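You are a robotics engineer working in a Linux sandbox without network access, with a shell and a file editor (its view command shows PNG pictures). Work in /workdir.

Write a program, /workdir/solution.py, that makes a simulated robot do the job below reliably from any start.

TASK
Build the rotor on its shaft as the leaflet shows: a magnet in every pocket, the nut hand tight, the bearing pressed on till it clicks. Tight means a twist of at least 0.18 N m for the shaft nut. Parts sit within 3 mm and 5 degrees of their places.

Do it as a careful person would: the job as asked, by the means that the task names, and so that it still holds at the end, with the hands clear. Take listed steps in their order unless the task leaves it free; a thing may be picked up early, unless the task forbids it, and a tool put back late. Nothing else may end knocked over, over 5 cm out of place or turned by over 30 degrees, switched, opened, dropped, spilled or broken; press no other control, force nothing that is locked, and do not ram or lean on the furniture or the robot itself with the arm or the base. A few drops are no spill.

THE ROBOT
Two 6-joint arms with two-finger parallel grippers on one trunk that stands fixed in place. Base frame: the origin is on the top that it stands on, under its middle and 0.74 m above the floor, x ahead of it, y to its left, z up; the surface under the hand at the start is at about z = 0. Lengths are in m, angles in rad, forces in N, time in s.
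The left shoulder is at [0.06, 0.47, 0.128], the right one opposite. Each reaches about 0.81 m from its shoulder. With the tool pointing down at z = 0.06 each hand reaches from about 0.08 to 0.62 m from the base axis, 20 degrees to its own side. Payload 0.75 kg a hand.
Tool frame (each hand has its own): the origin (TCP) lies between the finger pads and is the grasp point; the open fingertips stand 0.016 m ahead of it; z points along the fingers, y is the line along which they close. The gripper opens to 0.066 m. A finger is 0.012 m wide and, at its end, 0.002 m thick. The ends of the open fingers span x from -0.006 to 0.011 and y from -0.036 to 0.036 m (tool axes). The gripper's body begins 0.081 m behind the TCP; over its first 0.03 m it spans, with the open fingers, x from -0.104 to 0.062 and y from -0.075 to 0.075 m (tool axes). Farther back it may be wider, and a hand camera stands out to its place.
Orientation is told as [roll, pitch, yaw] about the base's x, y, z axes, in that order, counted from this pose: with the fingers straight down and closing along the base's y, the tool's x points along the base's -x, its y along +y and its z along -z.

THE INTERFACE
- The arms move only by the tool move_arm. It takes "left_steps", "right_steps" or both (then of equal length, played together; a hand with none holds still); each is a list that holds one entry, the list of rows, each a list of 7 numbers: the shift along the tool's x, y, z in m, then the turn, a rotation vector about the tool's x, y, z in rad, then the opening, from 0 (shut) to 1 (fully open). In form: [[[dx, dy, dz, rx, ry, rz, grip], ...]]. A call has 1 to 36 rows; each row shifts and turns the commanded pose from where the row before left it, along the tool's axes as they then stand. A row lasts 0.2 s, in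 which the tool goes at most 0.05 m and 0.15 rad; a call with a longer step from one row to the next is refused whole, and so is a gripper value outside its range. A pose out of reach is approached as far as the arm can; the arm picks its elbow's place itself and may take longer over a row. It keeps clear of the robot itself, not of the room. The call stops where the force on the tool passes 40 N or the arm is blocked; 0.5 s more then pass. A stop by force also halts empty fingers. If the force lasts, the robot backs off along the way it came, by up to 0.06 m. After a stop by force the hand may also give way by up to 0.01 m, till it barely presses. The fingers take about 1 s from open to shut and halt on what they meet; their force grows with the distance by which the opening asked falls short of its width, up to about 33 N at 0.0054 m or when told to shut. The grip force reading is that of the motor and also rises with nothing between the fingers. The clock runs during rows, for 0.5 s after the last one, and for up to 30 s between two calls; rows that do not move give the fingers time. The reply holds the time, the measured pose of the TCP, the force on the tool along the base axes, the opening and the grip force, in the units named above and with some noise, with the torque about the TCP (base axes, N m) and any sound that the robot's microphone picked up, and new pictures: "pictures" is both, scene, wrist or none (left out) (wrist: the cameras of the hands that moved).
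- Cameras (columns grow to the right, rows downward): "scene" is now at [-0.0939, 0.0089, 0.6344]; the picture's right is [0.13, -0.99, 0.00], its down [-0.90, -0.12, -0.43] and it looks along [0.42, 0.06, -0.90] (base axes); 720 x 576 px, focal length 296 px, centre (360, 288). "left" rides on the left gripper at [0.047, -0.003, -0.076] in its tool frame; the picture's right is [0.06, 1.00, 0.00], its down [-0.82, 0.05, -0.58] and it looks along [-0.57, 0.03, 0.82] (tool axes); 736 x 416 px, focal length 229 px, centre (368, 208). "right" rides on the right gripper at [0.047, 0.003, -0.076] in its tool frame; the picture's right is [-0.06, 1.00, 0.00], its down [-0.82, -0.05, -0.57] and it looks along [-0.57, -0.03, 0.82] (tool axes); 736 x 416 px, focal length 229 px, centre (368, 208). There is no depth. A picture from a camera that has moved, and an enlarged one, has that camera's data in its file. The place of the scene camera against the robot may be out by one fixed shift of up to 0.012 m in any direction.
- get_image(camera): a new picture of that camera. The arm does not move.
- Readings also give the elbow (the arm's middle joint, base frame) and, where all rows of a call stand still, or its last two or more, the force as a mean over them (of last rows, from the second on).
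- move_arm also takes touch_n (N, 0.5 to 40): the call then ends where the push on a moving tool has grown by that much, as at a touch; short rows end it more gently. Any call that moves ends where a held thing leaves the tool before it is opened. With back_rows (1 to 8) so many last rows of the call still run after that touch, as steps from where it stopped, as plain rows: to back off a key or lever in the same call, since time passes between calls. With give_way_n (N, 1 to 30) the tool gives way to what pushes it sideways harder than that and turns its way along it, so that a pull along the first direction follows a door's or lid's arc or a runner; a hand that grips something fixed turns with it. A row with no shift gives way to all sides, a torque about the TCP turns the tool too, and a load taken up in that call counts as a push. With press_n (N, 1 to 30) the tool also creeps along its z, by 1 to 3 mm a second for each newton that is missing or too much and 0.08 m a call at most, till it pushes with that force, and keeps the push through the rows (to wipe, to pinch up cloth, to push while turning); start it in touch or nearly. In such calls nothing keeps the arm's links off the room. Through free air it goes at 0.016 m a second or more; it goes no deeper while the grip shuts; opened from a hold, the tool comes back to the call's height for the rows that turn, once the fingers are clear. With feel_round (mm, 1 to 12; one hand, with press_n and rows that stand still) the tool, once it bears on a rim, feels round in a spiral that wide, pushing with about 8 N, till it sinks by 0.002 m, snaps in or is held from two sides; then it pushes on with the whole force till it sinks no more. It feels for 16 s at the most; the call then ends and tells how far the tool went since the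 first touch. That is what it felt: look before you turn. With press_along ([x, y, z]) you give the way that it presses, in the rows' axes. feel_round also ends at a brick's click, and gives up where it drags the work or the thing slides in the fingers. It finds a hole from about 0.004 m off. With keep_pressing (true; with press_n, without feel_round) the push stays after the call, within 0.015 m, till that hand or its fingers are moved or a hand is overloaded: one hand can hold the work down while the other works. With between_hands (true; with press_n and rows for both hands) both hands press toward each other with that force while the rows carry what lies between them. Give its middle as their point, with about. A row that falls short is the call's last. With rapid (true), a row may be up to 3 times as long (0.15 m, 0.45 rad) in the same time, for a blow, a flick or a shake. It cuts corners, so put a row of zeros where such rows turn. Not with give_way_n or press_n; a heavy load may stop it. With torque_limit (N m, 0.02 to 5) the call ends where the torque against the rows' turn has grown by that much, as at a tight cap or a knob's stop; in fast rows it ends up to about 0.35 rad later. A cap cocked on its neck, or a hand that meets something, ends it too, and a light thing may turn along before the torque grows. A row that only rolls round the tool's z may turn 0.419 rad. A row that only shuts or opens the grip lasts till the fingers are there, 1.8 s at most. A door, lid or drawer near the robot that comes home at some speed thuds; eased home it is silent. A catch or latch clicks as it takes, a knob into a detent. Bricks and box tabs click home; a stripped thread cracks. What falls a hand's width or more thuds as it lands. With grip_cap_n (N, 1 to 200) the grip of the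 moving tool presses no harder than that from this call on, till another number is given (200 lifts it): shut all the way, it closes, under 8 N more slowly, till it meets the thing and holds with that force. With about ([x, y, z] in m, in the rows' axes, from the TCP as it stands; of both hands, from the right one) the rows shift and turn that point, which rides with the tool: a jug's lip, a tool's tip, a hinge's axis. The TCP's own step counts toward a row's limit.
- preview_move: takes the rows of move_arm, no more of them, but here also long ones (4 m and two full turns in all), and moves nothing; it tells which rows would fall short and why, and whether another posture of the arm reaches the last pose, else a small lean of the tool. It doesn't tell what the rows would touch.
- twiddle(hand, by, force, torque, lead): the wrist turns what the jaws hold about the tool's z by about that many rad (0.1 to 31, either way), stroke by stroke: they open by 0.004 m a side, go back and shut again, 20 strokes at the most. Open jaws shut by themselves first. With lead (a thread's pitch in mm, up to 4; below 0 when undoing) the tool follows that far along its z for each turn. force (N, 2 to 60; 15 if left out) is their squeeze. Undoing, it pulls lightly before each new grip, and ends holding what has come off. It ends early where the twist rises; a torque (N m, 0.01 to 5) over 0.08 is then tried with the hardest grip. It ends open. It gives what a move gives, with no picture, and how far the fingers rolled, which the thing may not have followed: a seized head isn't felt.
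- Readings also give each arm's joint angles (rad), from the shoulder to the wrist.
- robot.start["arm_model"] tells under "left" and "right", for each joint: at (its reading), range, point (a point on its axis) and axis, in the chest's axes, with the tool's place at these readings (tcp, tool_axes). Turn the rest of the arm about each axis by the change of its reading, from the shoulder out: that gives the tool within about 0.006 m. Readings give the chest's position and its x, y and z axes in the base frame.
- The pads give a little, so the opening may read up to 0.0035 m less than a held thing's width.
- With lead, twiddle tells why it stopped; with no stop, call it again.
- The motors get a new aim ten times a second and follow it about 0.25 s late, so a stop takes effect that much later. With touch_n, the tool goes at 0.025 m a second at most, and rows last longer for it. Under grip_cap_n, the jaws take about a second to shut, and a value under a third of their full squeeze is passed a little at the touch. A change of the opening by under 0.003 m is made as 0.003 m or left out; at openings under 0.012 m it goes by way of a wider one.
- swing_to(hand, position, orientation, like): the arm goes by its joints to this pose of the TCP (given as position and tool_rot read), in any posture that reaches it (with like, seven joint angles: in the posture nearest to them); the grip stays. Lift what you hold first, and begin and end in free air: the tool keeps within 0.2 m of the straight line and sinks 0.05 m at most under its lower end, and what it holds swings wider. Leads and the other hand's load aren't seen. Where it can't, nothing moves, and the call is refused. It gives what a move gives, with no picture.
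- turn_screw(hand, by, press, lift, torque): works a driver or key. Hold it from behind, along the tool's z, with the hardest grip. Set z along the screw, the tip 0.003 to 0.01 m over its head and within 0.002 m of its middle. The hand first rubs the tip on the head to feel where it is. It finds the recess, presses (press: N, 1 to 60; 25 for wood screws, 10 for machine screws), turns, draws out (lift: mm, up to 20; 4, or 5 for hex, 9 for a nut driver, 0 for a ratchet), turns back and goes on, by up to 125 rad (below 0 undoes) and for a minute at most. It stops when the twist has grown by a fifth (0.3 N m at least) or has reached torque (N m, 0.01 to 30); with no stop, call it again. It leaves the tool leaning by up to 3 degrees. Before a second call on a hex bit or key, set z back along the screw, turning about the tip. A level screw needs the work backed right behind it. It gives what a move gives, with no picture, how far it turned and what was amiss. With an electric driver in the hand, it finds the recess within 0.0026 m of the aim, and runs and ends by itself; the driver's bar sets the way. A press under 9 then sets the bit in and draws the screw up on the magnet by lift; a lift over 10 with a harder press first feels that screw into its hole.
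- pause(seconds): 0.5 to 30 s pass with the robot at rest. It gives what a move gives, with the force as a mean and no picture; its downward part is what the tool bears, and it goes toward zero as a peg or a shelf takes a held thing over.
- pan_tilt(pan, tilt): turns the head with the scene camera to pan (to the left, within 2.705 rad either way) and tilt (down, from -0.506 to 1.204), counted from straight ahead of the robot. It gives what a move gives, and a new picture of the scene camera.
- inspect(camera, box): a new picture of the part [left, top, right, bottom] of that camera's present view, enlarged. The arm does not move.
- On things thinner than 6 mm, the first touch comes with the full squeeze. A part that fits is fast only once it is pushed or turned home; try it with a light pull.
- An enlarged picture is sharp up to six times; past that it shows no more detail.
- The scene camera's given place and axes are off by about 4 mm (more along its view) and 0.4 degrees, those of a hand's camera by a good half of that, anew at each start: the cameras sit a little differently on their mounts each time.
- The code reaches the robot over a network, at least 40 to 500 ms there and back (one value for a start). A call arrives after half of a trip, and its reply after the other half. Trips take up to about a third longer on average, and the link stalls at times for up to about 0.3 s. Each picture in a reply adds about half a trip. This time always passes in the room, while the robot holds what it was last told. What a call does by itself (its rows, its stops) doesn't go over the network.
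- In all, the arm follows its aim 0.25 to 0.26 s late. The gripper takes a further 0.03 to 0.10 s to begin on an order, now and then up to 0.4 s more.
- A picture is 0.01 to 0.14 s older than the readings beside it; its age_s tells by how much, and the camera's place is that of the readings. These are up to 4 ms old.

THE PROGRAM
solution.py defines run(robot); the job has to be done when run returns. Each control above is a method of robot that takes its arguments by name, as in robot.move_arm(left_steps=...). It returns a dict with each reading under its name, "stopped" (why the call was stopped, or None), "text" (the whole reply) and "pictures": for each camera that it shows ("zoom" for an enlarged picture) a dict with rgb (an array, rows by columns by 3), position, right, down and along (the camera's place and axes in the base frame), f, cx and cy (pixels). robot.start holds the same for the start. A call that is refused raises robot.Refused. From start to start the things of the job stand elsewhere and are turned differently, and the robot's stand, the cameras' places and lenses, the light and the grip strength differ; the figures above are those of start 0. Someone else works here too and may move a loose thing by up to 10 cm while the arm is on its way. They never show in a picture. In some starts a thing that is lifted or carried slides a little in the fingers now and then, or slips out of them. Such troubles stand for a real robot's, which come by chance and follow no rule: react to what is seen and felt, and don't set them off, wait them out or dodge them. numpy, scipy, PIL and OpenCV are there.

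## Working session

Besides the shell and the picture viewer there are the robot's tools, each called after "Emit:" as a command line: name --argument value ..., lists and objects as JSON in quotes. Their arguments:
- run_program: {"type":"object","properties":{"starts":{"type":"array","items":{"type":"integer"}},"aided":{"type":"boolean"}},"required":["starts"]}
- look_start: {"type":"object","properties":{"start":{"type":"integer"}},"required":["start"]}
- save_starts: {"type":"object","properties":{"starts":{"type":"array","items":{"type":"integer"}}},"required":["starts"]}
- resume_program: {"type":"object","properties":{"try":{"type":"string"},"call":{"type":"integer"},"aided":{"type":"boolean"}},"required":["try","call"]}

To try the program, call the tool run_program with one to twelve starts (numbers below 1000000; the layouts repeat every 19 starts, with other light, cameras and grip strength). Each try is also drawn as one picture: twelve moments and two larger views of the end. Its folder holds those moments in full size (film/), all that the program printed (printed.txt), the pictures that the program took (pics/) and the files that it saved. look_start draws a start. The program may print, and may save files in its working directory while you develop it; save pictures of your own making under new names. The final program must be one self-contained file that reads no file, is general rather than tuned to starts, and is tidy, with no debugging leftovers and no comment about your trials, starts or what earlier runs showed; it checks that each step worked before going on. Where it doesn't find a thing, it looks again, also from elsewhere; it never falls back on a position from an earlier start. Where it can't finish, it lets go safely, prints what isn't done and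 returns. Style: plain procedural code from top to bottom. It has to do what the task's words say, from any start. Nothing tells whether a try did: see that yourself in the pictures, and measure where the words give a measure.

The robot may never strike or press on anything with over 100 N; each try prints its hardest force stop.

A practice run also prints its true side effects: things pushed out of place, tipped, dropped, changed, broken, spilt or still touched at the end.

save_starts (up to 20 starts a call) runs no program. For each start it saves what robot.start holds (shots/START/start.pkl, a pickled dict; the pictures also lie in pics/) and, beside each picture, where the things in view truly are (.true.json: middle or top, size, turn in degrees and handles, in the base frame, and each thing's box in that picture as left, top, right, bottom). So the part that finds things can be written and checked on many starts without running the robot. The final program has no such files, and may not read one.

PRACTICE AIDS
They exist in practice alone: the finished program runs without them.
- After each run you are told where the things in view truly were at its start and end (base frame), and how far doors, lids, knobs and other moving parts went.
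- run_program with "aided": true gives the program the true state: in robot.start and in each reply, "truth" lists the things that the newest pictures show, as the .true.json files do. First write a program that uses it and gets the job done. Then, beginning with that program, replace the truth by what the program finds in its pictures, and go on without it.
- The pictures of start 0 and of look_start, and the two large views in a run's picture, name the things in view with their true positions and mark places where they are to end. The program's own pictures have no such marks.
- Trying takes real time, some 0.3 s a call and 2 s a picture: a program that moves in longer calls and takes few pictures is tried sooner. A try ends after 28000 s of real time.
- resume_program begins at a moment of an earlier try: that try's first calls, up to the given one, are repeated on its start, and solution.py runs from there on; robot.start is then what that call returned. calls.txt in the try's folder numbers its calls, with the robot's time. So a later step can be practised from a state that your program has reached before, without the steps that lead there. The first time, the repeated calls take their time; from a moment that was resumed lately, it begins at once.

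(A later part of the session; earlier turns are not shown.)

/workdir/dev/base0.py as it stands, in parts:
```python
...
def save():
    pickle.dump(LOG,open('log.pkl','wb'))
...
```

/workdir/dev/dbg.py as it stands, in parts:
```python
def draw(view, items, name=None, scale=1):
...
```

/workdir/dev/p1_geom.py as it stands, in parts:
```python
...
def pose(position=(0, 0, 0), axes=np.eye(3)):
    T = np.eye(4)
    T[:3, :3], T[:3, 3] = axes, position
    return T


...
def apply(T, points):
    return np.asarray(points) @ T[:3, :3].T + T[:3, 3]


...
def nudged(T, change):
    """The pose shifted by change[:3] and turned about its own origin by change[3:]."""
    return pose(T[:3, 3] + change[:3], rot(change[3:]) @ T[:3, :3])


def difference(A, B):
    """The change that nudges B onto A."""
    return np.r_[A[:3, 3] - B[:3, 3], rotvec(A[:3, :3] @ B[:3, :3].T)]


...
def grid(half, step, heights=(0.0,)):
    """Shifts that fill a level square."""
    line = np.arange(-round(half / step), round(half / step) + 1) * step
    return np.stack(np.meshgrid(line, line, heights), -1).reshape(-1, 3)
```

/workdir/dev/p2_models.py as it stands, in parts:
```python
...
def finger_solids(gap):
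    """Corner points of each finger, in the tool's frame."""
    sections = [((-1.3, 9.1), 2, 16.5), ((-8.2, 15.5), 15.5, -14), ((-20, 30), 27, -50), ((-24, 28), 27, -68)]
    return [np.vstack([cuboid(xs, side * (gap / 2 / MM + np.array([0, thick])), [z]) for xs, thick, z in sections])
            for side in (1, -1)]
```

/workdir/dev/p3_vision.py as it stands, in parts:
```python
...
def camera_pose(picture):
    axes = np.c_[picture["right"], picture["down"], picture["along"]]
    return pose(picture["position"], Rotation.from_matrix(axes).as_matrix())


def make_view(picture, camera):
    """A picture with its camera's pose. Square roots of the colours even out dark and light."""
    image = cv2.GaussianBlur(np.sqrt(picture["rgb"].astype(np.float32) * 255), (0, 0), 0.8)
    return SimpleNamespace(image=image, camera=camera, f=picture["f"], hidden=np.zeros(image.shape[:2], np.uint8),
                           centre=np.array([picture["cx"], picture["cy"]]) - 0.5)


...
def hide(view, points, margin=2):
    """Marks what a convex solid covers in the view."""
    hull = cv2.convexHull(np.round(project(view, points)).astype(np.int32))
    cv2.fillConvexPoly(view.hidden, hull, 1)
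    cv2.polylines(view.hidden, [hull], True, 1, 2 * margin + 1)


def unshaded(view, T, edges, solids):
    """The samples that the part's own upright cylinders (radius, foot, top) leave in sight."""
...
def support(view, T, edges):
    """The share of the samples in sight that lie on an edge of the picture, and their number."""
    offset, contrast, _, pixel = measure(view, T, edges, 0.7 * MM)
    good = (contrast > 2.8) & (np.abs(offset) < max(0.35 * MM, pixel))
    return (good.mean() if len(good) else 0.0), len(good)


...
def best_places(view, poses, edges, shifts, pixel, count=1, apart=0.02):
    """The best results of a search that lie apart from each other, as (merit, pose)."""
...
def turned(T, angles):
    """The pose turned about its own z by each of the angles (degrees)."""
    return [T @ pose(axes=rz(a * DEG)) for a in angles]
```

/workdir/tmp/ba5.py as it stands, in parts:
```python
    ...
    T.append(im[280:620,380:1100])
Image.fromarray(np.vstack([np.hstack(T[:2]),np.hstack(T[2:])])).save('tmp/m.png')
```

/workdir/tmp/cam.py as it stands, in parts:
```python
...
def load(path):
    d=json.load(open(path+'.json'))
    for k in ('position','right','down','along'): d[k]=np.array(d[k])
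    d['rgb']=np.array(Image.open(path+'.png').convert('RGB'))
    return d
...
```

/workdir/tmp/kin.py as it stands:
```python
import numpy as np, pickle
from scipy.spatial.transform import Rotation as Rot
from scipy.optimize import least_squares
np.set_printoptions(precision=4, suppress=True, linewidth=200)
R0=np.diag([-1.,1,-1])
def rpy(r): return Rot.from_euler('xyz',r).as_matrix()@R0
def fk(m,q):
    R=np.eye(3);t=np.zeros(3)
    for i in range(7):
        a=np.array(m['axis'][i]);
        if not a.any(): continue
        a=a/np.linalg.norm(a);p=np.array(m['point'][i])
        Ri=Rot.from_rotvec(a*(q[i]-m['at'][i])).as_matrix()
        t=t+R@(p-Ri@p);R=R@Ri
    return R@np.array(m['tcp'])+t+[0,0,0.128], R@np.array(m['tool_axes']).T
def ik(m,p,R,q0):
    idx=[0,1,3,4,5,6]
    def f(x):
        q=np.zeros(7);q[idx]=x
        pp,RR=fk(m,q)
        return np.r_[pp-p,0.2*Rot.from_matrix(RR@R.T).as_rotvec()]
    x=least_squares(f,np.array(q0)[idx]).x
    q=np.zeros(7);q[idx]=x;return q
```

```bash
cd /workdir; ls runs/007_start0 runs/007_start0/pics | head -40; python3 - <<'E'
import pickle
L=pickle.load(open('runs/007_start0/log.pkl','rb'))
print(len(L))
for i in (2,3,4):
    t,r,p=L[i]
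    print(t,{k:(v if k not in('truth','text') else '...') for k,v in r.items()},p)
s=pickle.load(open('shots/0/start.pkl','rb'))
print(s['arm_model'])
print(s.keys())
E
cat runs/007_start0/pics/00[3-5]*.json | head -60
```

```text
runs/007_start0:
calls.txt
film
film.png
log.pkl
pics
printed.txt
solution.py

runs/007_start0/pics:
000_left.json
000_left.png
000_right.json
000_right.png
000_scene.json
000_scene.png
005_right.json
005_right.png
006_zoom.json
006_zoom.png
008_right.json
008_right.png
009_zoom.json
009_zoom.png
012_right.json
012_right.png
013_zoom.json
013_zoom.png
015_right.json
015_right.png
016_zoom.json
016_zoom.png
019_right.json
019_right.png
020_zoom.json
020_zoom.png
023_right.json
023_right.png
024_zoom.json
024_zoom.png
174
far {'stopped': None, 'text': '...', 'time_s': 8.2, 'left_position': [0.3027, 0.4483, 0.2512], 'left_tool_rot': [0.0, 0.004, 0.001], 'left_wrist_force': [1.4, -0.2, 1.3], 'left_mean force': [1.63, -0.14, 0.9], 'left_ft_torque': [-0.03, 0.04, 0.0], 'left_finger_gap': 0.066, 'left_gripper_force': 0.0, 'left_joint angles': [0.087, -0.375, 0.0, 1.873, 0.002, 1.649, 0.089], 'left_elbow': [0.0059, 0.4751, 0.4291], 'right_position': [0.251, -0.0012, 0.1891], 'right_tool_rot': [-0.005, -0.005, 0.006], 'right_wrist_force': [-1.6, -4.2, -1.7], 'right_mean force': [-1.62, -3.58, -1.32], 'right_ft_torque': [0.05, -0.02, -0.01], 'right_finger_gap': 0.066, 'right_gripper_force': 0.1, 'right_joint angles': [1.187, 0.557, 0.0, 0.888, -0.007, 1.7, 1.18], 'right_elbow': [0.1381, -0.276, 0.3508], "right joints allow a turn about the tool's z of": [1.745, -4.189], 'chest position': [-0.0, -0.0, 0.1281], 'chest axes': [[1.0, 0.0, 0.0], [0.0, 1.0, 0.0], [0.0, 0.0, 1.0]], 'head pan, tilt': [0.134, 1.129], 'truth': '...'} {}
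far {'stopped': None, 'text': '...', 'taken': '', 'truth': '...'} {'right': {'position': array([2.036e-01, 2.000e-04, 2.652e-01]), 'right': array([ 0.0531,  0.9986, -0.0049]), 'down': array([ 0.8134, -0.0404,  0.5804]), 'along': array([ 0.5794, -0.0348, -0.8143]), 'f': 229.4, 'cx': 368.0, 'cy': 208.0, 'age_s': 0.047}}
farz {'stopped': None, 'text': '...', '2.83 times; it has an f, cx and cy of its own': '', 'truth': '...'} {'zoom': {'position': array([2.037e-01, 2.000e-04, 2.652e-01]), 'right': array([ 0.0532,  0.9986, -0.0048]), 'down': array([ 0.8133, -0.0405,  0.5804]), 'along': array([ 0.5794, -0.0348, -0.8143]), 'f': 649.1, 'cx': 359.5, 'cy': 489.6, 'age_s': 0.047}}
{'left': {'at': [-0.00332, -0.05847, 0.0, 1.49767, 0.00175, 1.71705, -0.00349], 'range': [[-3.05433, 3.05433], [-1.81514, 1.22173], [0.0, 0.0], [0.03491, 3.10669], [-3.05433, 3.05433], [-1.8326, 2.19911], [-3.05433, 3.05433]], 'point': [[0.06, 0.47, -0.048], [0.06, 0.47, 0.0], [0.06, 0.47, 0.0], [0.1019, 0.4701, 0.303], [0.3002, 0.4708, 0.3292], [0.3993, 0.4711, 0.3423], [0.3978, 0.4709, 0.2376]], 'axis': [[0.0, 0.0, -1.0], [-0.0033, 1.0, 0.0], [0.0, 0.0, 0.0], [-0.0033, 1.0, 0.0], [-0.9914, -0.0033, -0.1311], [-0.0031, 1.0, -0.0017], [0.0146, 0.0018, 0.9999]], 'slides': [False, False, False, False, False, False, False], 'tcp': [0.3965, 0.4708, 0.1426], 'tool_axes': [[-0.9999, -0.0005, 0.0138], [-0.0005, 1.0, -0.0018], [-0.0138, -0.0018, -0.9999]]}, 'right': {'at': [0.65188, -0.11676, 0.0, 1.5399, 0.00297, 1.73276, 0.64856], 'range': [[-3.05433, 3.05433], [-1.81514, 1.22173], [0.0, 0.0], [0.03491, 3.10669], [-3.05433, 3.05433], [-1.8326, 2.19911], [-3.05433, 3.05433]], 'point': [[0.06, -0.47, -0.048], [0.06, -0.47, 0.0], [0.06, -0.47, 0.0], [0.0792, -0.4553, 0.3049], [0.2365, -0.3353, 0.3343], [0.3151, -0.2753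, 0.349], [0.3137, -0.2759, 0.2443]], 'axis': [[0.0, 0.0, 1.0], [-0.6067, 0.7949, 0.0], [0.0, 0.0, 0.0], [-0.6067, 0.7949, 0.0], [0.7863, 0.6001, 0.1471], [-0.6071, 0.7946, 0.0029], [-0.0132, -0.0065, -0.9999]], 'slides': [False, False, False, False, False, False, False], 'tcp': [0.3126, -0.2766, 0.1493], 'tool_axes': [[-0.9999, -0.003, 0.0124], [-0.0031, 1.0, -0.0064], [-0.0124, -0.0065, -0.9999]]}}
dict_keys(['stopped', 'text', 'time_s', 'left_position', 'left_tool_rot', 'left_wrist_force', 'left_ft_torque', 'left_finger_gap', 'left_gripper_force', 'left_joint angles', 'left_elbow', 'right_position', 'right_tool_rot', 'right_wrist_force', 'right_ft_torque', 'right_finger_gap', 'right_gripper_force', 'right_joint angles', 'right_elbow', 'chest position', 'chest axes', 'head pan, tilt', 'pictures', 'arm_model'])
{"position": [0.2036, 0.0002, 0.2652], "right": [0.0531, 0.9986, -0.0049], "down": [0.8134, -0.0404, 0.5804], "along": [0.5794, -0.0348, -0.8143], "f": 229.4, "cx": 368.0, "cy": 208.0, "age_s": 0.047}
```

View /workdir/start0/pics/000_scene.png

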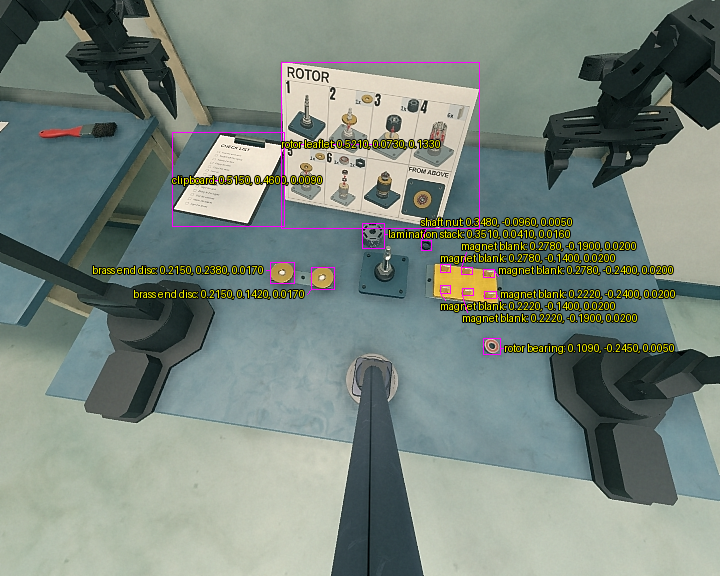

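```bash
cd /workdir; mkdir -p dev; cat > dev/lib.py <<'E'
import sys, pickle, glob, json, time
from PIL import Image
for _f in ('p1_geom','p2_models','p3_vision','dbg'):
    exec(open('/workdir/dev/%s.py'%_f).read())
np.set_printoptions(precision=2, suppress=True, linewidth=200)
def load(path):
    d=json.load(open(path+'.json'))
    for k in ('position','right','down','along'): d[k]=np.array(d[k])
    d['rgb']=np.array(Image.open(path+'.png').convert('RGB'))
    return d
def tool_pose(r,h):
    return pose(r[h+'_position'],Rotation.from_euler('xyz',r[h+'_tool_rot']).as_matrix()@FINGERS_DOWN)
def sweep(run):
    L=pickle.load(open(run+'/log.pkl','rb'))
    files=sorted(f[:-4] for f in glob.glob(run+'/pics/*.png') if not f.split('/')[-1].startswith('000'))
    out=[];k=0;last=None
    for t,r,p in L:
        if 'left_position' in r: last=r
        for c in p:
            out.append((t,c,files[k],last,r));k+=1
    return out
E
cat > tmp/t1.py <<'E'
exec(open('/workdir/dev/lib.py').read())
run=sys.argv[1]; sx=float(sys.argv[2])
S=pose((sx,0,0),rz(np.pi))
sw=sweep(run)
ims=[]
res=[]
for i in range(0,len(sw),2):
    t,h,f,r,_=sw[i]; fz=sw[i+1][2]
    p=load(f); pz=load(fz)
    v=make_view(p,camera_pose(p)); vz=make_view(pz,camera_pose(p))
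    T=tool_pose(r,h)
    for w in (v,vz):
        for s in finger_solids(r[h+'_finger_gap']): hide(w,apply(T,s),int(w.f/229*8))
    t0=time.time()
    E=unshaded(v,S,STAND,STAND_SOLIDS)
    m,P=best_places(v,turned(S,range(-12,13,3)),E[::2],grid(0.04,0.002,np.arange(-0.02,0.021,0.005)),0.002)[0]
    t1=time.time()
    P=fit(v,P,E,(10,10,10,5,5,5),(5,4,3,2,1.5,1))
    E=unshaded(v,P,np.vstack([STAND,STAND_KEY]),STAND_SOLIDS)
    P=fit(v,P,E,(10,10,10,5,5,5),(5,4,3,2,1.5,1))
    s1=support(v,P,E)
    P2=fit(vz,P,E,(2,2,2,2,2,2),(1.5,1,0.6,0.5))
    print(i//2,t,h,'m %.2f'%m,'sup %.2f %d'%s1,'%.2f %d'%support(vz,P2,E),difference(P2,S)/np.repeat([MM,DEG],3),'%.2f %.2f'%(t1-t0,time.time()-t1))
    if t=='far': ims.append(cv2.resize(draw(v,[(P,E)]),None,fx=0.6,fy=0.6,interpolation=cv2.INTER_AREA))
    res.append((t,h,r,camera_pose(p),P2,s1))
pickle.dump(res,open('tmp/sw_%s.pkl'%run.split('start')[1],'wb'))
ims=ims[:16]
Image.fromarray(np.vstack([np.hstack(ims[k:k+4]) for k in range(0,16,4)])).save('tmp/m.png')
E
python3 tmp/t1.py runs/007_start0 0.25
```

```text
0 far right m 0.73 sup 0.54 205 0.42 175 [-20.53  17.53   4.59   2.39   0.53  -5.05] 0.36 0.02
1 far right m 0.71 sup 0.65 213 0.71 202 [-21.72  20.58   6.66   4.78   6.05  -3.85] 0.36 0.02
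2 far right m 0.68 sup 0.59 185 0.37 185 [-24.88  21.99   5.83   1.46   1.25  -4.16] 0.35 0.02
3 far right m 0.76 sup 0.60 162 0.41 133 [-28.03  19.83   6.15  -0.08   0.19  -3.98] 0.37 0.02
4 far right m 0.71 sup 0.64 206 0.42 186 [-30.72  18.73   8.3    2.3    1.12  -3.2 ] 0.36 0.02
5 far right m 0.69 sup 0.65 197 0.76 199 [-21.68  23.07  10.28   4.8    5.68  -4.95] 0.39 0.02
6 far right m 0.64 sup 0.76 184 0.94 153 [-8.92 27.13 19.92  6.42  5.15 -5.96] 0.40 0.02
7 far right m 0.65 sup 0.75 215 0.86 173 [-2.1  11.56 11.99  5.38  5.26 -7.55] 0.38 0.02
8 far right m 0.56 sup 0.88 162 0.87 162 [ 4.74 29.54 27.27  6.9   4.06 -7.11] 0.37 0.02
9 far right m 0.51 sup 0.91 162 0.88 162 [20.01 18.52 29.47  6.55  3.74 -8.14] 0.40 0.02
10 far right m 0.49 sup 0.93 90 1.00 85 [-13.12  23.15  15.14   6.     5.41  -5.32] 0.39 0.01
11 far right m 0.71 sup 0.54 173 0.38 166 [-22.89  12.18   3.29  -0.01   0.49  -2.7 ] 0.36 0.02
12 far right m 0.73 sup 0.54 199 0.43 167 [-26.97  11.74   3.94   0.91   1.28  -2.15] 0.35 0.02
13 far right m 0.68 sup 0.41 200 0.36 170 [-18.03  13.87   7.31   1.18   1.15  -6.35] 0.36 0.02
14 near right m 0.68 sup 0.46 200 0.40 169 [-15.3   12.2    5.02  -0.08  -0.77  -4.04] 0.35 0.02
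15 near right m 0.69 sup 0.49 195 0.38 169 [-17.39  13.9    7.     0.95   0.8   -5.44] 0.34 0.02
16 near right m 0.69 sup 0.42 194 0.34 170 [-17.3   12.69   9.57  -0.75   0.99  -4.69] 0.34 0.02
17 near right m 0.67 sup 0.43 199 0.37 170 [-17.37  12.82   9.14  -1.07   0.58  -4.57] 0.35 0.02
18 near right m 0.69 sup 0.59 201 0.34 172 [-14.91  13.15   8.45   0.45  -2.53  -6.03] 0.35 0.02
19 near right m 0.68 sup 0.52 200 0.40 168 [-18.28  15.85   2.92   2.2    0.47  -5.82] 0.36 0.02
20 near right m 0.68 sup 0.48 201 0.39 170 [-17.48  14.47   4.65   1.86  -0.24  -5.06] 0.36 0.02
21 near right m 0.68 sup 0.43 202 0.37 171 [-18.26  14.24   6.42   1.48   0.83  -6.27] 0.35 0.02
22 near right m 0.67 sup 0.44 201 0.33 169 [-17.3   15.15   4.31   0.41   0.16  -6.51] 0.35 0.02
23 near right m 0.69 sup 0.45 203 0.30 172 [-18.    14.34   5.24   1.05   1.25  -5.69] 0.36 0.02
24 near right m 0.69 sup 0.43 204 0.30 170 [-16.75  12.69  10.07   0.35  -0.8   -5.84] 0.35 0.02
25 near right m 0.69 sup 0.48 204 0.34 169 [-17.6   14.84   4.62   1.08   0.65  -6.54] 0.37 0.02
26 near right m 0.69 sup 0.41 201 0.36 170 [-18.39  14.34   6.39   0.87   0.96  -6.44] 0.35 0.02
27 near right m 0.69 sup 0.44 199 0.38 169 [-17.16  15.47   2.87   0.49   0.36  -6.68] 0.36 0.02
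28 far left m 0.71 sup 0.86 211 0.84 212 [21.21  9.72 -6.02  2.74 -2.87 -2.86] 0.35 0.02
29 far left m 0.74 sup 0.79 215 0.75 208 [20.9   7.62 -5.89  2.28 -3.17 -2.9 ] 0.36 0.02
30 far left m 0.74 sup 0.75 189 0.68 183 [18.92  6.65 -6.25  1.47 -3.07 -3.04] 0.34 0.02
31 far left m 0.78 sup 0.78 188 0.47 169 [16.63  6.93 -7.07 -0.1  -0.71 -2.93] 0.36 0.02
32 far left m 0.82 sup 0.76 194 0.65 161 [15.27  9.54 -8.74  1.75 -0.1  -2.42] 0.36 0.02
33 far left m 0.74 sup 0.78 204 0.76 193 [16.07  7.76 -8.45  2.83 -3.08 -3.49] 0.39 0.02
34 far left m 0.75 sup 0.90 203 0.90 187 [  8.49  11.73 -14.73   3.12  -3.34  -3.89] 0.38 0.02
35 far left m 0.73 sup 0.87 222 0.86 198 [  4.63   2.46 -10.31   2.63  -3.54  -4.74] 0.37 0.02
36 far left m 0.75 sup 0.88 175 0.74 147 [ -1.84  16.48 -18.34   4.01  -2.64  -4.8 ] 0.37 0.02
37 far left m 0.76 sup 0.98 171 0.91 183 [-10.33   9.38 -20.43   3.26  -2.53  -5.05] 0.38 0.02
38 far left m 0.56 sup 0.92 108 0.95 111 [ 15.43  11.45 -11.84   3.03  -3.46  -3.64] 0.37 0.01
39 far left m 0.75 sup 0.70 197 0.49 190 [19.96 11.31 -5.95  0.59 -0.79 -2.76] 0.35 0.02
40 far left m 0.75 sup 0.69 190 0.49 190 [19.04 12.2  -4.54 -0.33 -1.59 -2.35] 0.34 0.02
41 far left m 0.72 sup 0.72 209 0.54 209 [19.16  9.04 -7.1   2.48 -0.4  -2.96] 0.34 0.02
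42 near left m 0.73 sup 0.81 207 0.84 207 [19.82  9.   -6.4   2.71 -2.9  -3.26] 0.34 0.02
43 near left m 0.72 sup 0.80 209 0.79 208 [19.23  9.33 -6.38  2.69 -2.7  -3.19] 0.35 0.02
44 near left m 0.73 sup 0.83 208 0.78 209 [19.23  9.35 -6.24  2.68 -2.63 -3.18] 0.34 0.02
45 near left m 0.74 sup 0.78 211 0.77 208 [19.55  9.06 -5.98  2.61 -2.61 -3.17] 0.34 0.02
46 near left m 0.72 sup 0.76 210 0.79 206 [18.6   8.84 -6.1   2.63 -2.36 -3.25] 0.35 0.02
47 near left m 0.73 sup 0.80 209 0.81 209 [18.5   8.53 -6.65  2.73 -2.76 -3.37] 0.35 0.02
48 near left m 0.72 sup 0.74 210 0.63 211 [18.35  8.59 -6.33  2.7  -1.54 -3.15] 0.34 0.02
49 near left m 0.73 sup 0.76 211 0.82 208 [19.52  9.04 -6.1   2.62 -2.85 -3.23] 0.35 0.02
50 near left m 0.72 sup 0.74 211 0.81 208 [19.81  8.83 -5.85  2.59 -2.66 -3.13] 0.34 0.02
51 near left m 0.73 sup 0.77 211 0.80 210 [19.6   8.91 -5.67  2.58 -2.45 -3.13] 0.35 0.02
52 near left m 0.73 sup 0.81 209 0.54 209 [19.13  8.93 -6.17  2.36 -0.73 -2.9 ] 0.35 0.02
53 near left m 0.73 sup 0.80 210 0.80 208 [19.46  8.84 -5.86  2.55 -2.55 -3.19] 0.34 0.02
54 near left m 0.73 sup 0.79 210 0.85 209 [19.46  9.03 -6.19  2.65 -2.83 -3.25] 0.35 0.02
55 near left m 0.73 sup 0.85 210 0.84 209 [19.58  9.   -6.5   2.7  -2.87 -3.29] 0.34 0.02
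```

View /workdir/tmp/m.png

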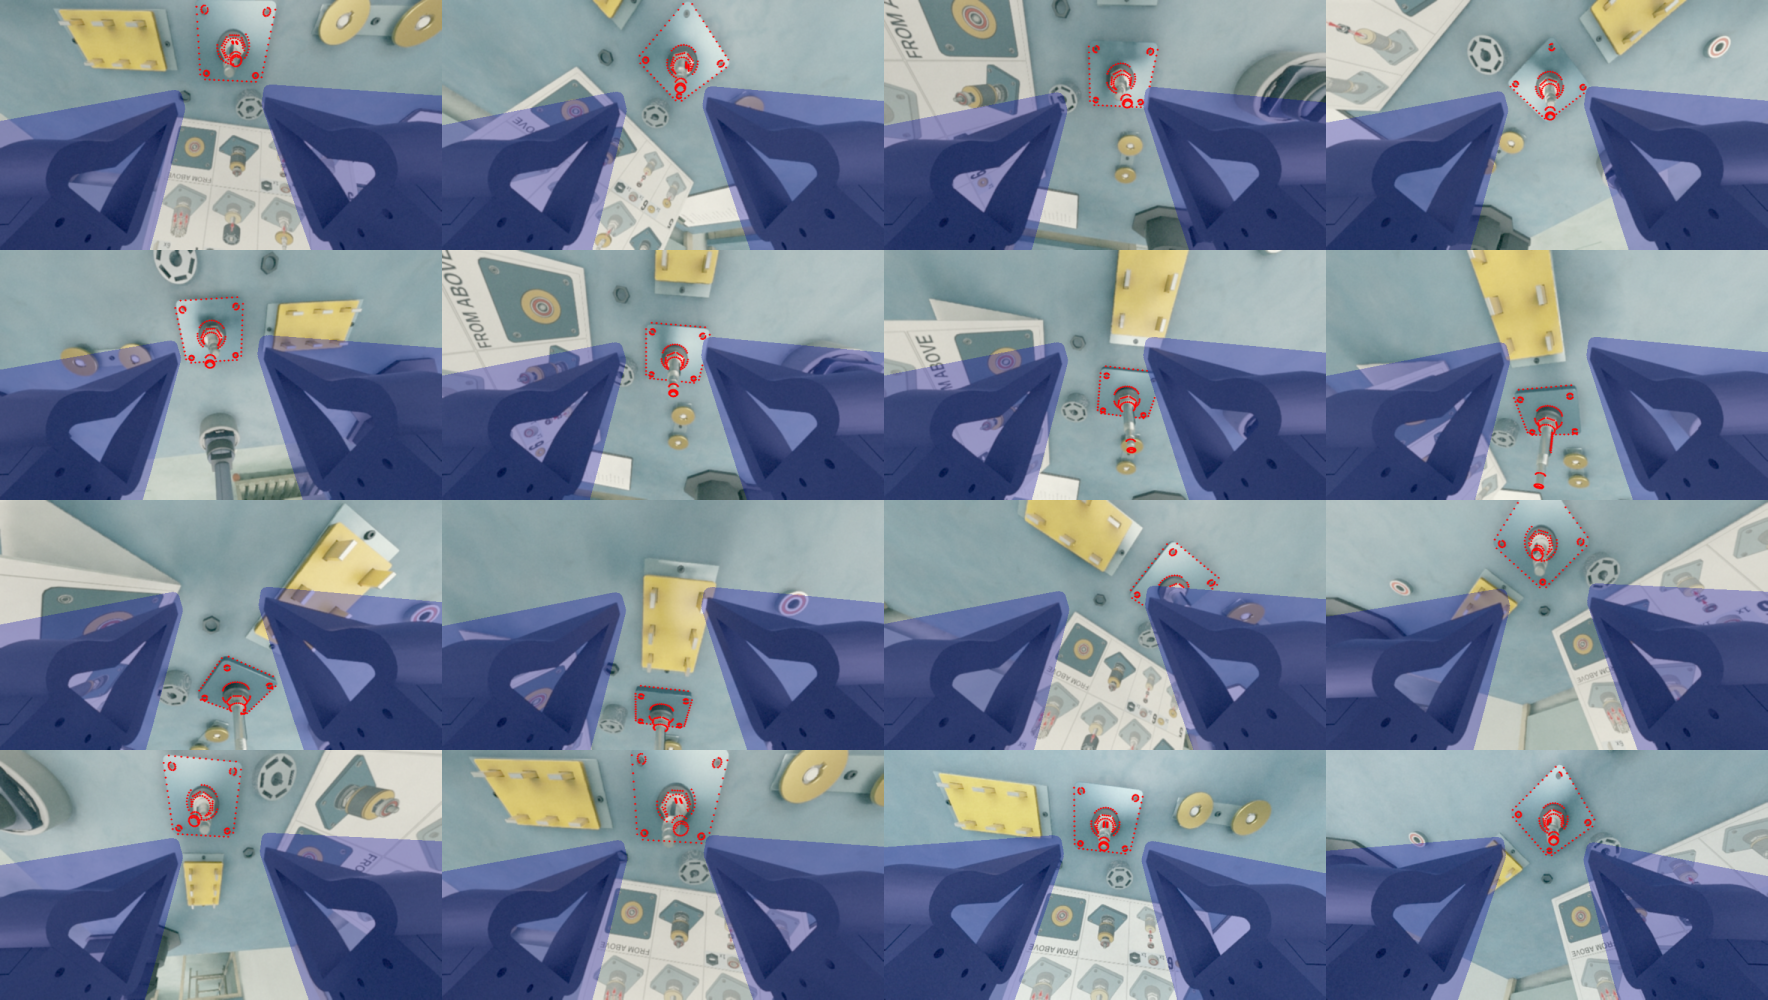

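```bash
cd /workdir; cat > tmp/t1.py <<'E'
exec(open('/workdir/dev/lib.py').read())
run=sys.argv[1]; sx=float(sys.argv[2])
S=pose((sx,0,0),rz(np.pi))
sw=sweep(run)
ims=[]
res=[]
for i in range(0,len(sw),2):
    t,h,f,r,_=sw[i]; fz=sw[i+1][2]
    p=load(f); pz=load(fz)
    v=make_view(p,camera_pose(p)); vz=make_view(pz,camera_pose(p))
    T=tool_pose(r,h)
    for w in (v,vz):
        for s in finger_solids(r[h+'_finger_gap']): hide(w,apply(T,s),int(w.f/229*5))
    t0=time.time()
    E=unshaded(v,S,STAND_BASE,STAND_SOLIDS)
    m,P=best_places(v,turned(S,range(-12,13,3)),E[::2],grid(0.04,0.002,np.arange(-0.03,0.031,0.006)),0.002)[0]
    t1=time.time()
    P=fit(v,P,E,(10,10,10,5,5,5),(5,4,3,2,1.5,1))
    best=None
    for tl in grid(8,4):
        Q=nudged(P,np.r_[0,0,0,tl*DEG])
        E=unshaded(v,Q,np.vstack([STAND,STAND_KEY]),STAND_SOLIDS)
        Q=fit(v,Q,E,(10,10,10,5,5,5),(5,3,2,1.5,1))
        Q=fit(vz,Q,E,(2,2,2,2,2,2),(1.5,1,0.6,0.5))
        s=support(vz,Q,E)
        if best is None or s[0]>best[0][0]: best=s,Q,E
    s1,P2,E=best
    print(i//2,t,h,'m %.2f'%m,'sup %.2f %d'%s1,difference(P2,S)/np.repeat([MM,DEG],3),'%.2f %.2f'%(t1-t0,time.time()-t1))
    if t=='far': ims.append(cv2.resize(draw(vz,[(P2,E)]),None,fx=0.6,fy=0.6,interpolation=cv2.INTER_AREA))
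    res.append((t,h,r,camera_pose(p),P2,s1,f,fz))
pickle.dump(res,open('tmp/sw_%s.pkl'%run.split('start')[1],'wb'))
E
python3 tmp/t1.py runs/007_start0 0.25 > tmp/o0.txt & python3 tmp/t1.py runs/007_start3 0.2 > tmp/o3.txt; wait; python3 tmp/t1.py runs/007_start16 0.15 > tmp/o16.txt; cut -c1-90 tmp/o0.txt
```

```text
0 far right m 0.75 sup 0.94 181 [-20.63  17.13   6.06   5.21   5.57  -3.83] 0.27 0.22
1 far right m 0.78 sup 0.92 200 [-21.63  20.71   6.32   5.44   5.64  -3.85] 0.26 0.23
2 far right m 0.80 sup 0.90 183 [-25.4   22.7    6.21   5.53   5.9   -3.84] 0.26 0.23
3 far right m 0.80 sup 0.76 174 [-29.08  21.32   6.25   5.02   5.45  -3.91] 0.27 0.21
4 far right m 0.80 sup 0.91 187 [-30.73  18.38   6.33   5.18   6.22  -3.88] 0.26 0.22
5 far right m 0.79 sup 0.95 201 [-21.68  23.37   9.92   5.76   5.81  -4.93] 0.31 0.21
6 far right m 0.68 sup 0.95 155 [-8.92 27.14 19.91  6.42  5.17 -5.96] 0.29 0.20
7 far right m 0.71 sup 0.88 170 [-2.19 11.31 12.21  5.33  5.29 -7.52] 0.28 0.21
8 far right m 0.72 sup 0.93 151 [ 4.79 29.42 27.34  6.88  4.05 -7.1 ] 0.27 0.19
9 far right m 0.65 sup 0.88 161 [20.02 18.54 29.45  6.55  3.75 -8.13] 0.29 0.19
10 far right m 0.60 sup 0.99 91 [-13.16  23.15  15.09   5.93   5.63  -5.25] 0.28 0.17
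11 far right m 0.68 sup 0.90 195 [-22.72  13.13   6.24   4.87   5.61  -3.83] 0.26 0.21
12 far right m 0.77 sup 0.95 168 [-26.07  12.15   6.04   4.78   5.83  -3.8 ] 0.24 0.21
13 far right m 0.69 sup 0.95 179 [-17.19  14.03   5.93   5.19   5.56  -4.8 ] 0.26 0.23
14 near right m 0.68 sup 0.96 178 [-17.05  14.19   5.61   5.19   5.57  -4.78] 0.24 0.23
15 near right m 0.68 sup 0.93 177 [-17.4   14.59   6.13   5.25   5.57  -4.68] 0.25 0.22
16 near right m 0.68 sup 0.93 177 [-17.37  14.79   6.01   5.25   5.58  -4.67] 0.25 0.23
17 near right m 0.68 sup 0.96 178 [-17.63  15.07   5.93   5.26   5.59  -4.68] 0.26 0.23
18 near right m 0.68 sup 0.94 178 [-18.39  14.84   5.77   5.23   5.61  -4.63] 0.26 0.23
19 near right m 0.68 sup 0.92 181 [-18.66  15.07   5.72   5.21   5.63  -4.47] 0.26 0.23
20 near right m 0.69 sup 0.93 181 [-18.19  14.97   5.88   5.25   5.57  -4.59] 0.25 0.23
21 near right m 0.69 sup 0.94 179 [-17.61  14.28   5.64   5.22   5.57  -4.74] 0.24 0.23
22 near right m 0.69 sup 0.94 179 [-17.52  14.48   5.74   5.2    5.59  -4.74] 0.26 0.23
23 near right m 0.69 sup 0.93 179 [-17.44  14.09   5.55   5.19   5.58  -4.78] 0.26 0.24
24 near right m 0.73 sup 0.94 178 [-17.36  14.2    5.45   5.2    5.59  -4.77] 0.25 0.24
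25 near right m 0.73 sup 0.95 178 [-17.51  14.27   5.43   5.21   5.58  -4.76] 0.26 0.24
26 near right m 0.71 sup 0.94 178 [-17.62  14.31   5.32   5.19   5.61  -4.72] 0.26 0.24
27 near right m 0.72 sup 0.96 179 [-17.75  14.36   5.68   5.2    5.62  -4.73] 0.28 0.25
28 far left m 0.77 sup 0.94 210 [21.38  9.75 -6.34  2.74 -3.69 -2.89] 0.26 0.23
29 far left m 0.80 sup 0.85 207 [21.04  7.7  -6.2   2.65 -3.8  -2.82] 0.26 0.23
30 far left m 0.78 sup 0.92 183 [19.11  6.85 -6.4   2.58 -3.82 -2.84] 0.24 0.22
31 far left m 0.78 sup 0.90 178 [16.97  7.31 -6.38  2.48 -3.77 -2.83] 0.25 0.22
32 far left m 0.80 sup 0.91 171 [16.1   9.19 -6.53  2.44 -3.7  -2.81] 0.25 0.22
33 far left m 0.80 sup 0.93 193 [16.22  7.65 -8.73  2.69 -3.68 -3.36] 0.28 0.22
34 far left m 0.80 sup 0.92 187 [  8.49  11.74 -14.72   3.12  -3.34  -3.89] 0.30 0.21
35 far left m 0.82 sup 0.86 198 [  4.64   2.46 -10.31   2.63  -3.55  -4.74] 0.28 0.22
36 far left m 0.76 sup 0.81 149 [ -2.62  15.35 -19.4    3.44  -2.64  -4.42] 0.27 0.20
37 far left m 0.80 sup 0.92 183 [-10.33   9.73 -20.21   3.3   -2.52  -5.05] 0.30 0.21
38 far left m 0.67 sup 0.96 120 [ 15.44  11.48 -11.75   3.02  -3.5   -3.62] 0.28 0.18
39 far left m 0.83 sup 0.90 213 [20.6  11.88 -6.24  2.68 -3.57 -2.86] 0.27 0.23
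40 far left m 0.84 sup 0.94 185 [18.92 12.53 -6.13  2.58 -3.56 -2.85] 0.25 0.23
41 far left m 0.78 sup 0.93 207 [19.99  8.96 -6.28  2.7  -3.7  -3.26] 0.24 0.24
42 near left m 0.79 sup 0.95 208 [19.97  9.01 -6.57  2.73 -3.68 -3.26] 0.25 0.24
43 near left m 0.79 sup 0.94 219 [19.45  9.45 -6.83  2.78 -3.63 -3.25] 0.26 0.25
44 near left m 0.79 sup 0.93 220 [19.49  9.48 -6.8   2.78 -3.65 -3.25] 0.25 0.24
45 near left m 0.79 sup 0.95 208 [19.88  9.19 -6.6   2.74 -3.69 -3.26] 0.25 0.23
46 near left m 0.79 sup 0.97 207 [18.99  8.93 -6.61  2.73 -3.64 -3.37] 0.26 0.24
47 near left m 0.79 sup 0.96 210 [18.7   8.58 -6.98  2.74 -3.59 -3.42] 0.26 0.23
48 near left m 0.79 sup 0.96 209 [18.97  8.62 -6.56  2.74 -3.65 -3.4 ] 0.25 0.24
49 near left m 0.79 sup 0.95 207 [19.75  9.14 -6.53  2.74 -3.69 -3.28] 0.26 0.23
50 near left m 0.79 sup 0.97 208 [20.14  8.97 -6.49  2.75 -3.69 -3.2 ] 0.26 0.23
51 near left m 0.80 sup 0.97 207 [19.99  9.05 -6.42  2.75 -3.67 -3.23] 0.26 0.23
52 near left m 0.79 sup 0.95 209 [19.93  9.05 -6.45  2.73 -3.67 -3.28] 0.26 0.23
53 near left m 0.79 sup 0.96 209 [19.83  8.99 -6.49  2.75 -3.68 -3.28] 0.24 0.22
54 near left m 0.79 sup 0.96 209 [19.66  9.1  -6.53  2.73 -3.67 -3.29] 0.26 0.23
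55 near left m 0.77 sup 0.95 207 [19.72  9.01 -6.67  2.73 -3.66 -3.3 ] 0.26 0.25
```

```bash
cd /workdir; cat > tmp/t2.py <<'E'
exec(open('/workdir/dev/lib.py').read())
sys.path.insert(0,'tmp')
import kin
from scipy.optimize import least_squares
np.set_printoptions(precision=2, suppress=True, linewidth=200)
U=np.repeat([MM,DEG],3)
for n,sx in((0,.25),(3,.2),(16,.15)):
  res=pickle.load(open('tmp/sw_%d.pkl'%n,'rb'))
  st=pickle.load(open('shots/%d/start.pkl'%n,'rb'))
  S=pose((sx,0,0),rz(np.pi))
  for h in('right','left'):
    m=st['arm_model'][h]
    D=[]
    for t,hh,r,C,P,s,f,fz in res:
        if hh!=h or s[0]<0.7: continue
        T=tool_pose(r,h)
        q=kin.ik(m,T[:3,3],T[:3,:3],r[h+'_joint angles'])
        D.append((t,q,inv(T)@C,inv(C)@P,T))
    mount=D[0][2]
    def resid(x,show=False):
        out=[]
        for t,q,mo,CP,T in D:
            dq=np.zeros(7);dq[[0,1,3,4,5,6]]=x[:6]*DEG
            reach=np.hypot(T[0,3]-0.06,abs(T[1,3])*0+T[1,3]-(0.47 if h=='left' else -0.47))
            el=0.306*np.sin(q[1]+0.196)
            dq[1]+=x[12]*DEG*(reach-0.45)/0.1; dq[3]+=x[13]*DEG*(reach-el-0.3)/0.1
            p,R=kin.fk(m,q+dq)
            W=pose(p,R)@mo@pose(x[6:9]*MM,rot(x[9:12]*DEG))@CP
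            d=difference(W@pose((0,0,0.06)),nudged(S,np.r_[x[14:17]*MM,0,0,0])@pose((0,0,0.06)))/U
            out.append(d*[1,1,.5,3,3,3]*(1 if t=='far' else .3))
            if show: print('   ',t,d)
        return np.r_[np.ravel(out),x[:6]/10,x[6:9]/4,x[9:12]/1,x[12:14]/1,x[14:17]/(0.1 if len(sys.argv)<3 else 30)]
    sol=least_squares(resid,np.zeros(17),loss='soft_l1')
    x=sol.x
    print(n,h,len(D),'dq',x[:6],'mount',x[6:12],'comp',x[12:14],'S',x[14:],'rms %.2f'%np.sqrt(np.mean(sol.fun**2)))
    if sys.argv[1]==str(n): resid(x,True)
E
python3 tmp/t2.py 0
```

```text
0 right 28 dq [ 1.94  2.53 -1.3  -7.46  1.22 -2.8 ] mount [ 0.73  2.22 -9.82  0.32 -0.08 -0.13] comp [-0.23  0.  ] S [-0.01 -0.01 -0.  ] rms 0.43
    far [ 0.11 -0.14 -0.34  0.09 -0.04 -0.02]
    far [-0.   -0.31 -0.12  0.14 -0.15 -0.01]
    far [ 0.03 -0.31 -0.36  0.24 -0.16 -0.01]
    far [-0.55  0.04 -0.36 -0.06 -0.8  -0.03]
    far [ 0.23 -0.1  -0.2   0.32 -0.03  0.01]
    far [ 0.04  0.26 -0.05  0.14 -0.05 -0.04]
    far [0.63 0.12 0.29 0.02 0.21 0.03]
    far [-1.52  1.64  1.54 -0.22 -0.07 -0.05]
    far [ 0.04 -1.87 -1.13  0.02  0.21  0.04]
    far [ 0.25 -0.12  1.27 -0.23  0.36  0.  ]
    far [ 0.57  0.73  0.26 -0.09  0.44  0.02]
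    far [-0.11 -0.44 -0.16  0.02  0.   -0.01]
    far [ 0.1  -0.34 -0.4   0.1   0.06  0.02]
    far [-0.46 -0.21 -0.16  0.07 -0.05 -0.03]
    near [-0.3  -0.24 -0.63  0.05 -0.03 -0.01]
    near [-0.39 -0.57 -0.48  0.07 -0.02  0.  ]
    near [-0.29 -0.43 -0.62  0.06 -0.01  0.01]
    near [-0.39  0.11 -0.39  0.1  -0.02 -0.01]
    near [-0.67 -0.46 -0.58  0.07 -0.02 -0.04]
    near [-0.47 -0.37 -0.37  0.08 -0.03 -0.01]
    near [-0.41 -0.17 -0.16  0.12 -0.08 -0.05]
    near [-0.57 -0.25 -0.42  0.1  -0.05 -0.04]
    near [-0.49  0.01 -0.36  0.07 -0.02 -0.04]
    near [-0.54 -0.23 -0.51  0.07 -0.03 -0.04]
    near [-0.4  -0.32 -0.58  0.07 -0.03 -0.02]
    near [-0.49 -0.45 -0.66  0.07 -0.04 -0.03]
    near [-0.57 -0.3  -0.76  0.06 -0.01  0.01]
    near [-0.58 -0.19 -0.4   0.08 -0.   -0.02]
0 left 28 dq [-0.99 -1.03  0.14  4.39 -0.17  2.24] mount [ 0.55 -2.59 -1.21  0.03 -0.11 -0.14] comp [ 0.16 -0.18] S [ 0.   -0.01  0.  ] rms 0.22
    far [-0.07 -0.24  0.28  0.05 -0.   -0.08]
    far [-0.05 -0.13  0.34  0.03  0.01 -0.08]
    far [ 0.03  0.06  0.14  0.08  0.03 -0.11]
    far [ 0.15 -0.09  0.17  0.11  0.01 -0.1 ]
    far [ 0.22  0.05  0.01  0.11 -0.04 -0.08]
    far [-0.01  0.17 -0.13  0.01  0.04 -0.02]
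    far [-0.51 -0.37 -0.15 -0.06 -0.11  0.05]
    far [ 0.79  0.7  -0.65 -0.06 -0.1   0.11]
    far [-0.43 -1.6   0.04  0.   -0.02  0.24]
    far [ 0.3   0.14 -0.59 -0.12 -0.12  0.21]
    far [-0.38  0.39 -0.24 -0.09 -0.01  0.03]
    far [ 0.06  0.01  0.16  0.05 -0.01 -0.1 ]
    far [ 0.23  0.07  0.28  0.06 -0.05 -0.11]
    far [ 0.14 -0.04  0.19  0.02  0.01 -0.08]
    near [ 0.26 -0.23  0.12  0.03  0.01 -0.07]
    near [-0.09 -0.2   0.22  0.05  0.04 -0.07]
    near [-0.07 -0.16  0.24  0.06  0.02 -0.07]
    near [ 0.18 -0.1   0.14  0.03 -0.   -0.08]
    near [-0.12 -0.08  0.2   0.04  0.03 -0.08]
    near [ 0.11 -0.22 -0.12  0.05  0.06 -0.06]
    near [ 0.08 -0.23  0.21  0.05  0.02 -0.07]
    near [ 0.13 -0.03  0.13  0.04  0.01 -0.07]
    near [ 0.12 -0.37  0.15  0.05  0.01 -0.07]
    near [ 0.09 -0.27  0.25  0.04  0.03 -0.07]
    near [ 0.25 -0.19  0.15  0.03  0.03 -0.08]
    near [ 0.17 -0.31  0.11  0.05  0.02 -0.07]
    near [-0.   -0.1   0.07  0.04  0.03 -0.08]
    near [ 0.07 -0.14 -0.05  0.03  0.04 -0.08]
3 right 28 dq [ 0.03  0.54 -0.86 -0.68  1.96 -0.34] mount [-1.58 -0.67  0.96 -0.13  0.05  0.11] comp [0.   0.03] S [-0.  0.  0.] rms 0.14
3 left 28 dq [ 1.62 -0.56  0.97 -1.67 -3.79 -1.76] mount [ 0.2   1.41 -1.5   0.23 -0.03  0.01] comp [0.03 0.07] S [ 0.01  0.01 -0.  ] rms 0.38
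16 right 28 dq [ 1.13  0.21  0.11 -1.98 -0.73 -1.73] mount [-0.53  1.52 -2.95  0.03 -0.02  0.03] comp [-0.02  0.2 ] S [ 0.01 -0.   -0.  ] rms 0.38
16 left 28 dq [-0.29 -0.14 -0.09  0.93 -0.15  3.13] mount [-0.89  0.84  0.3   0.04 -0.28 -0.19] comp [-0.01  0.05] S [ 0. -0. -0.] rms 0.16
```

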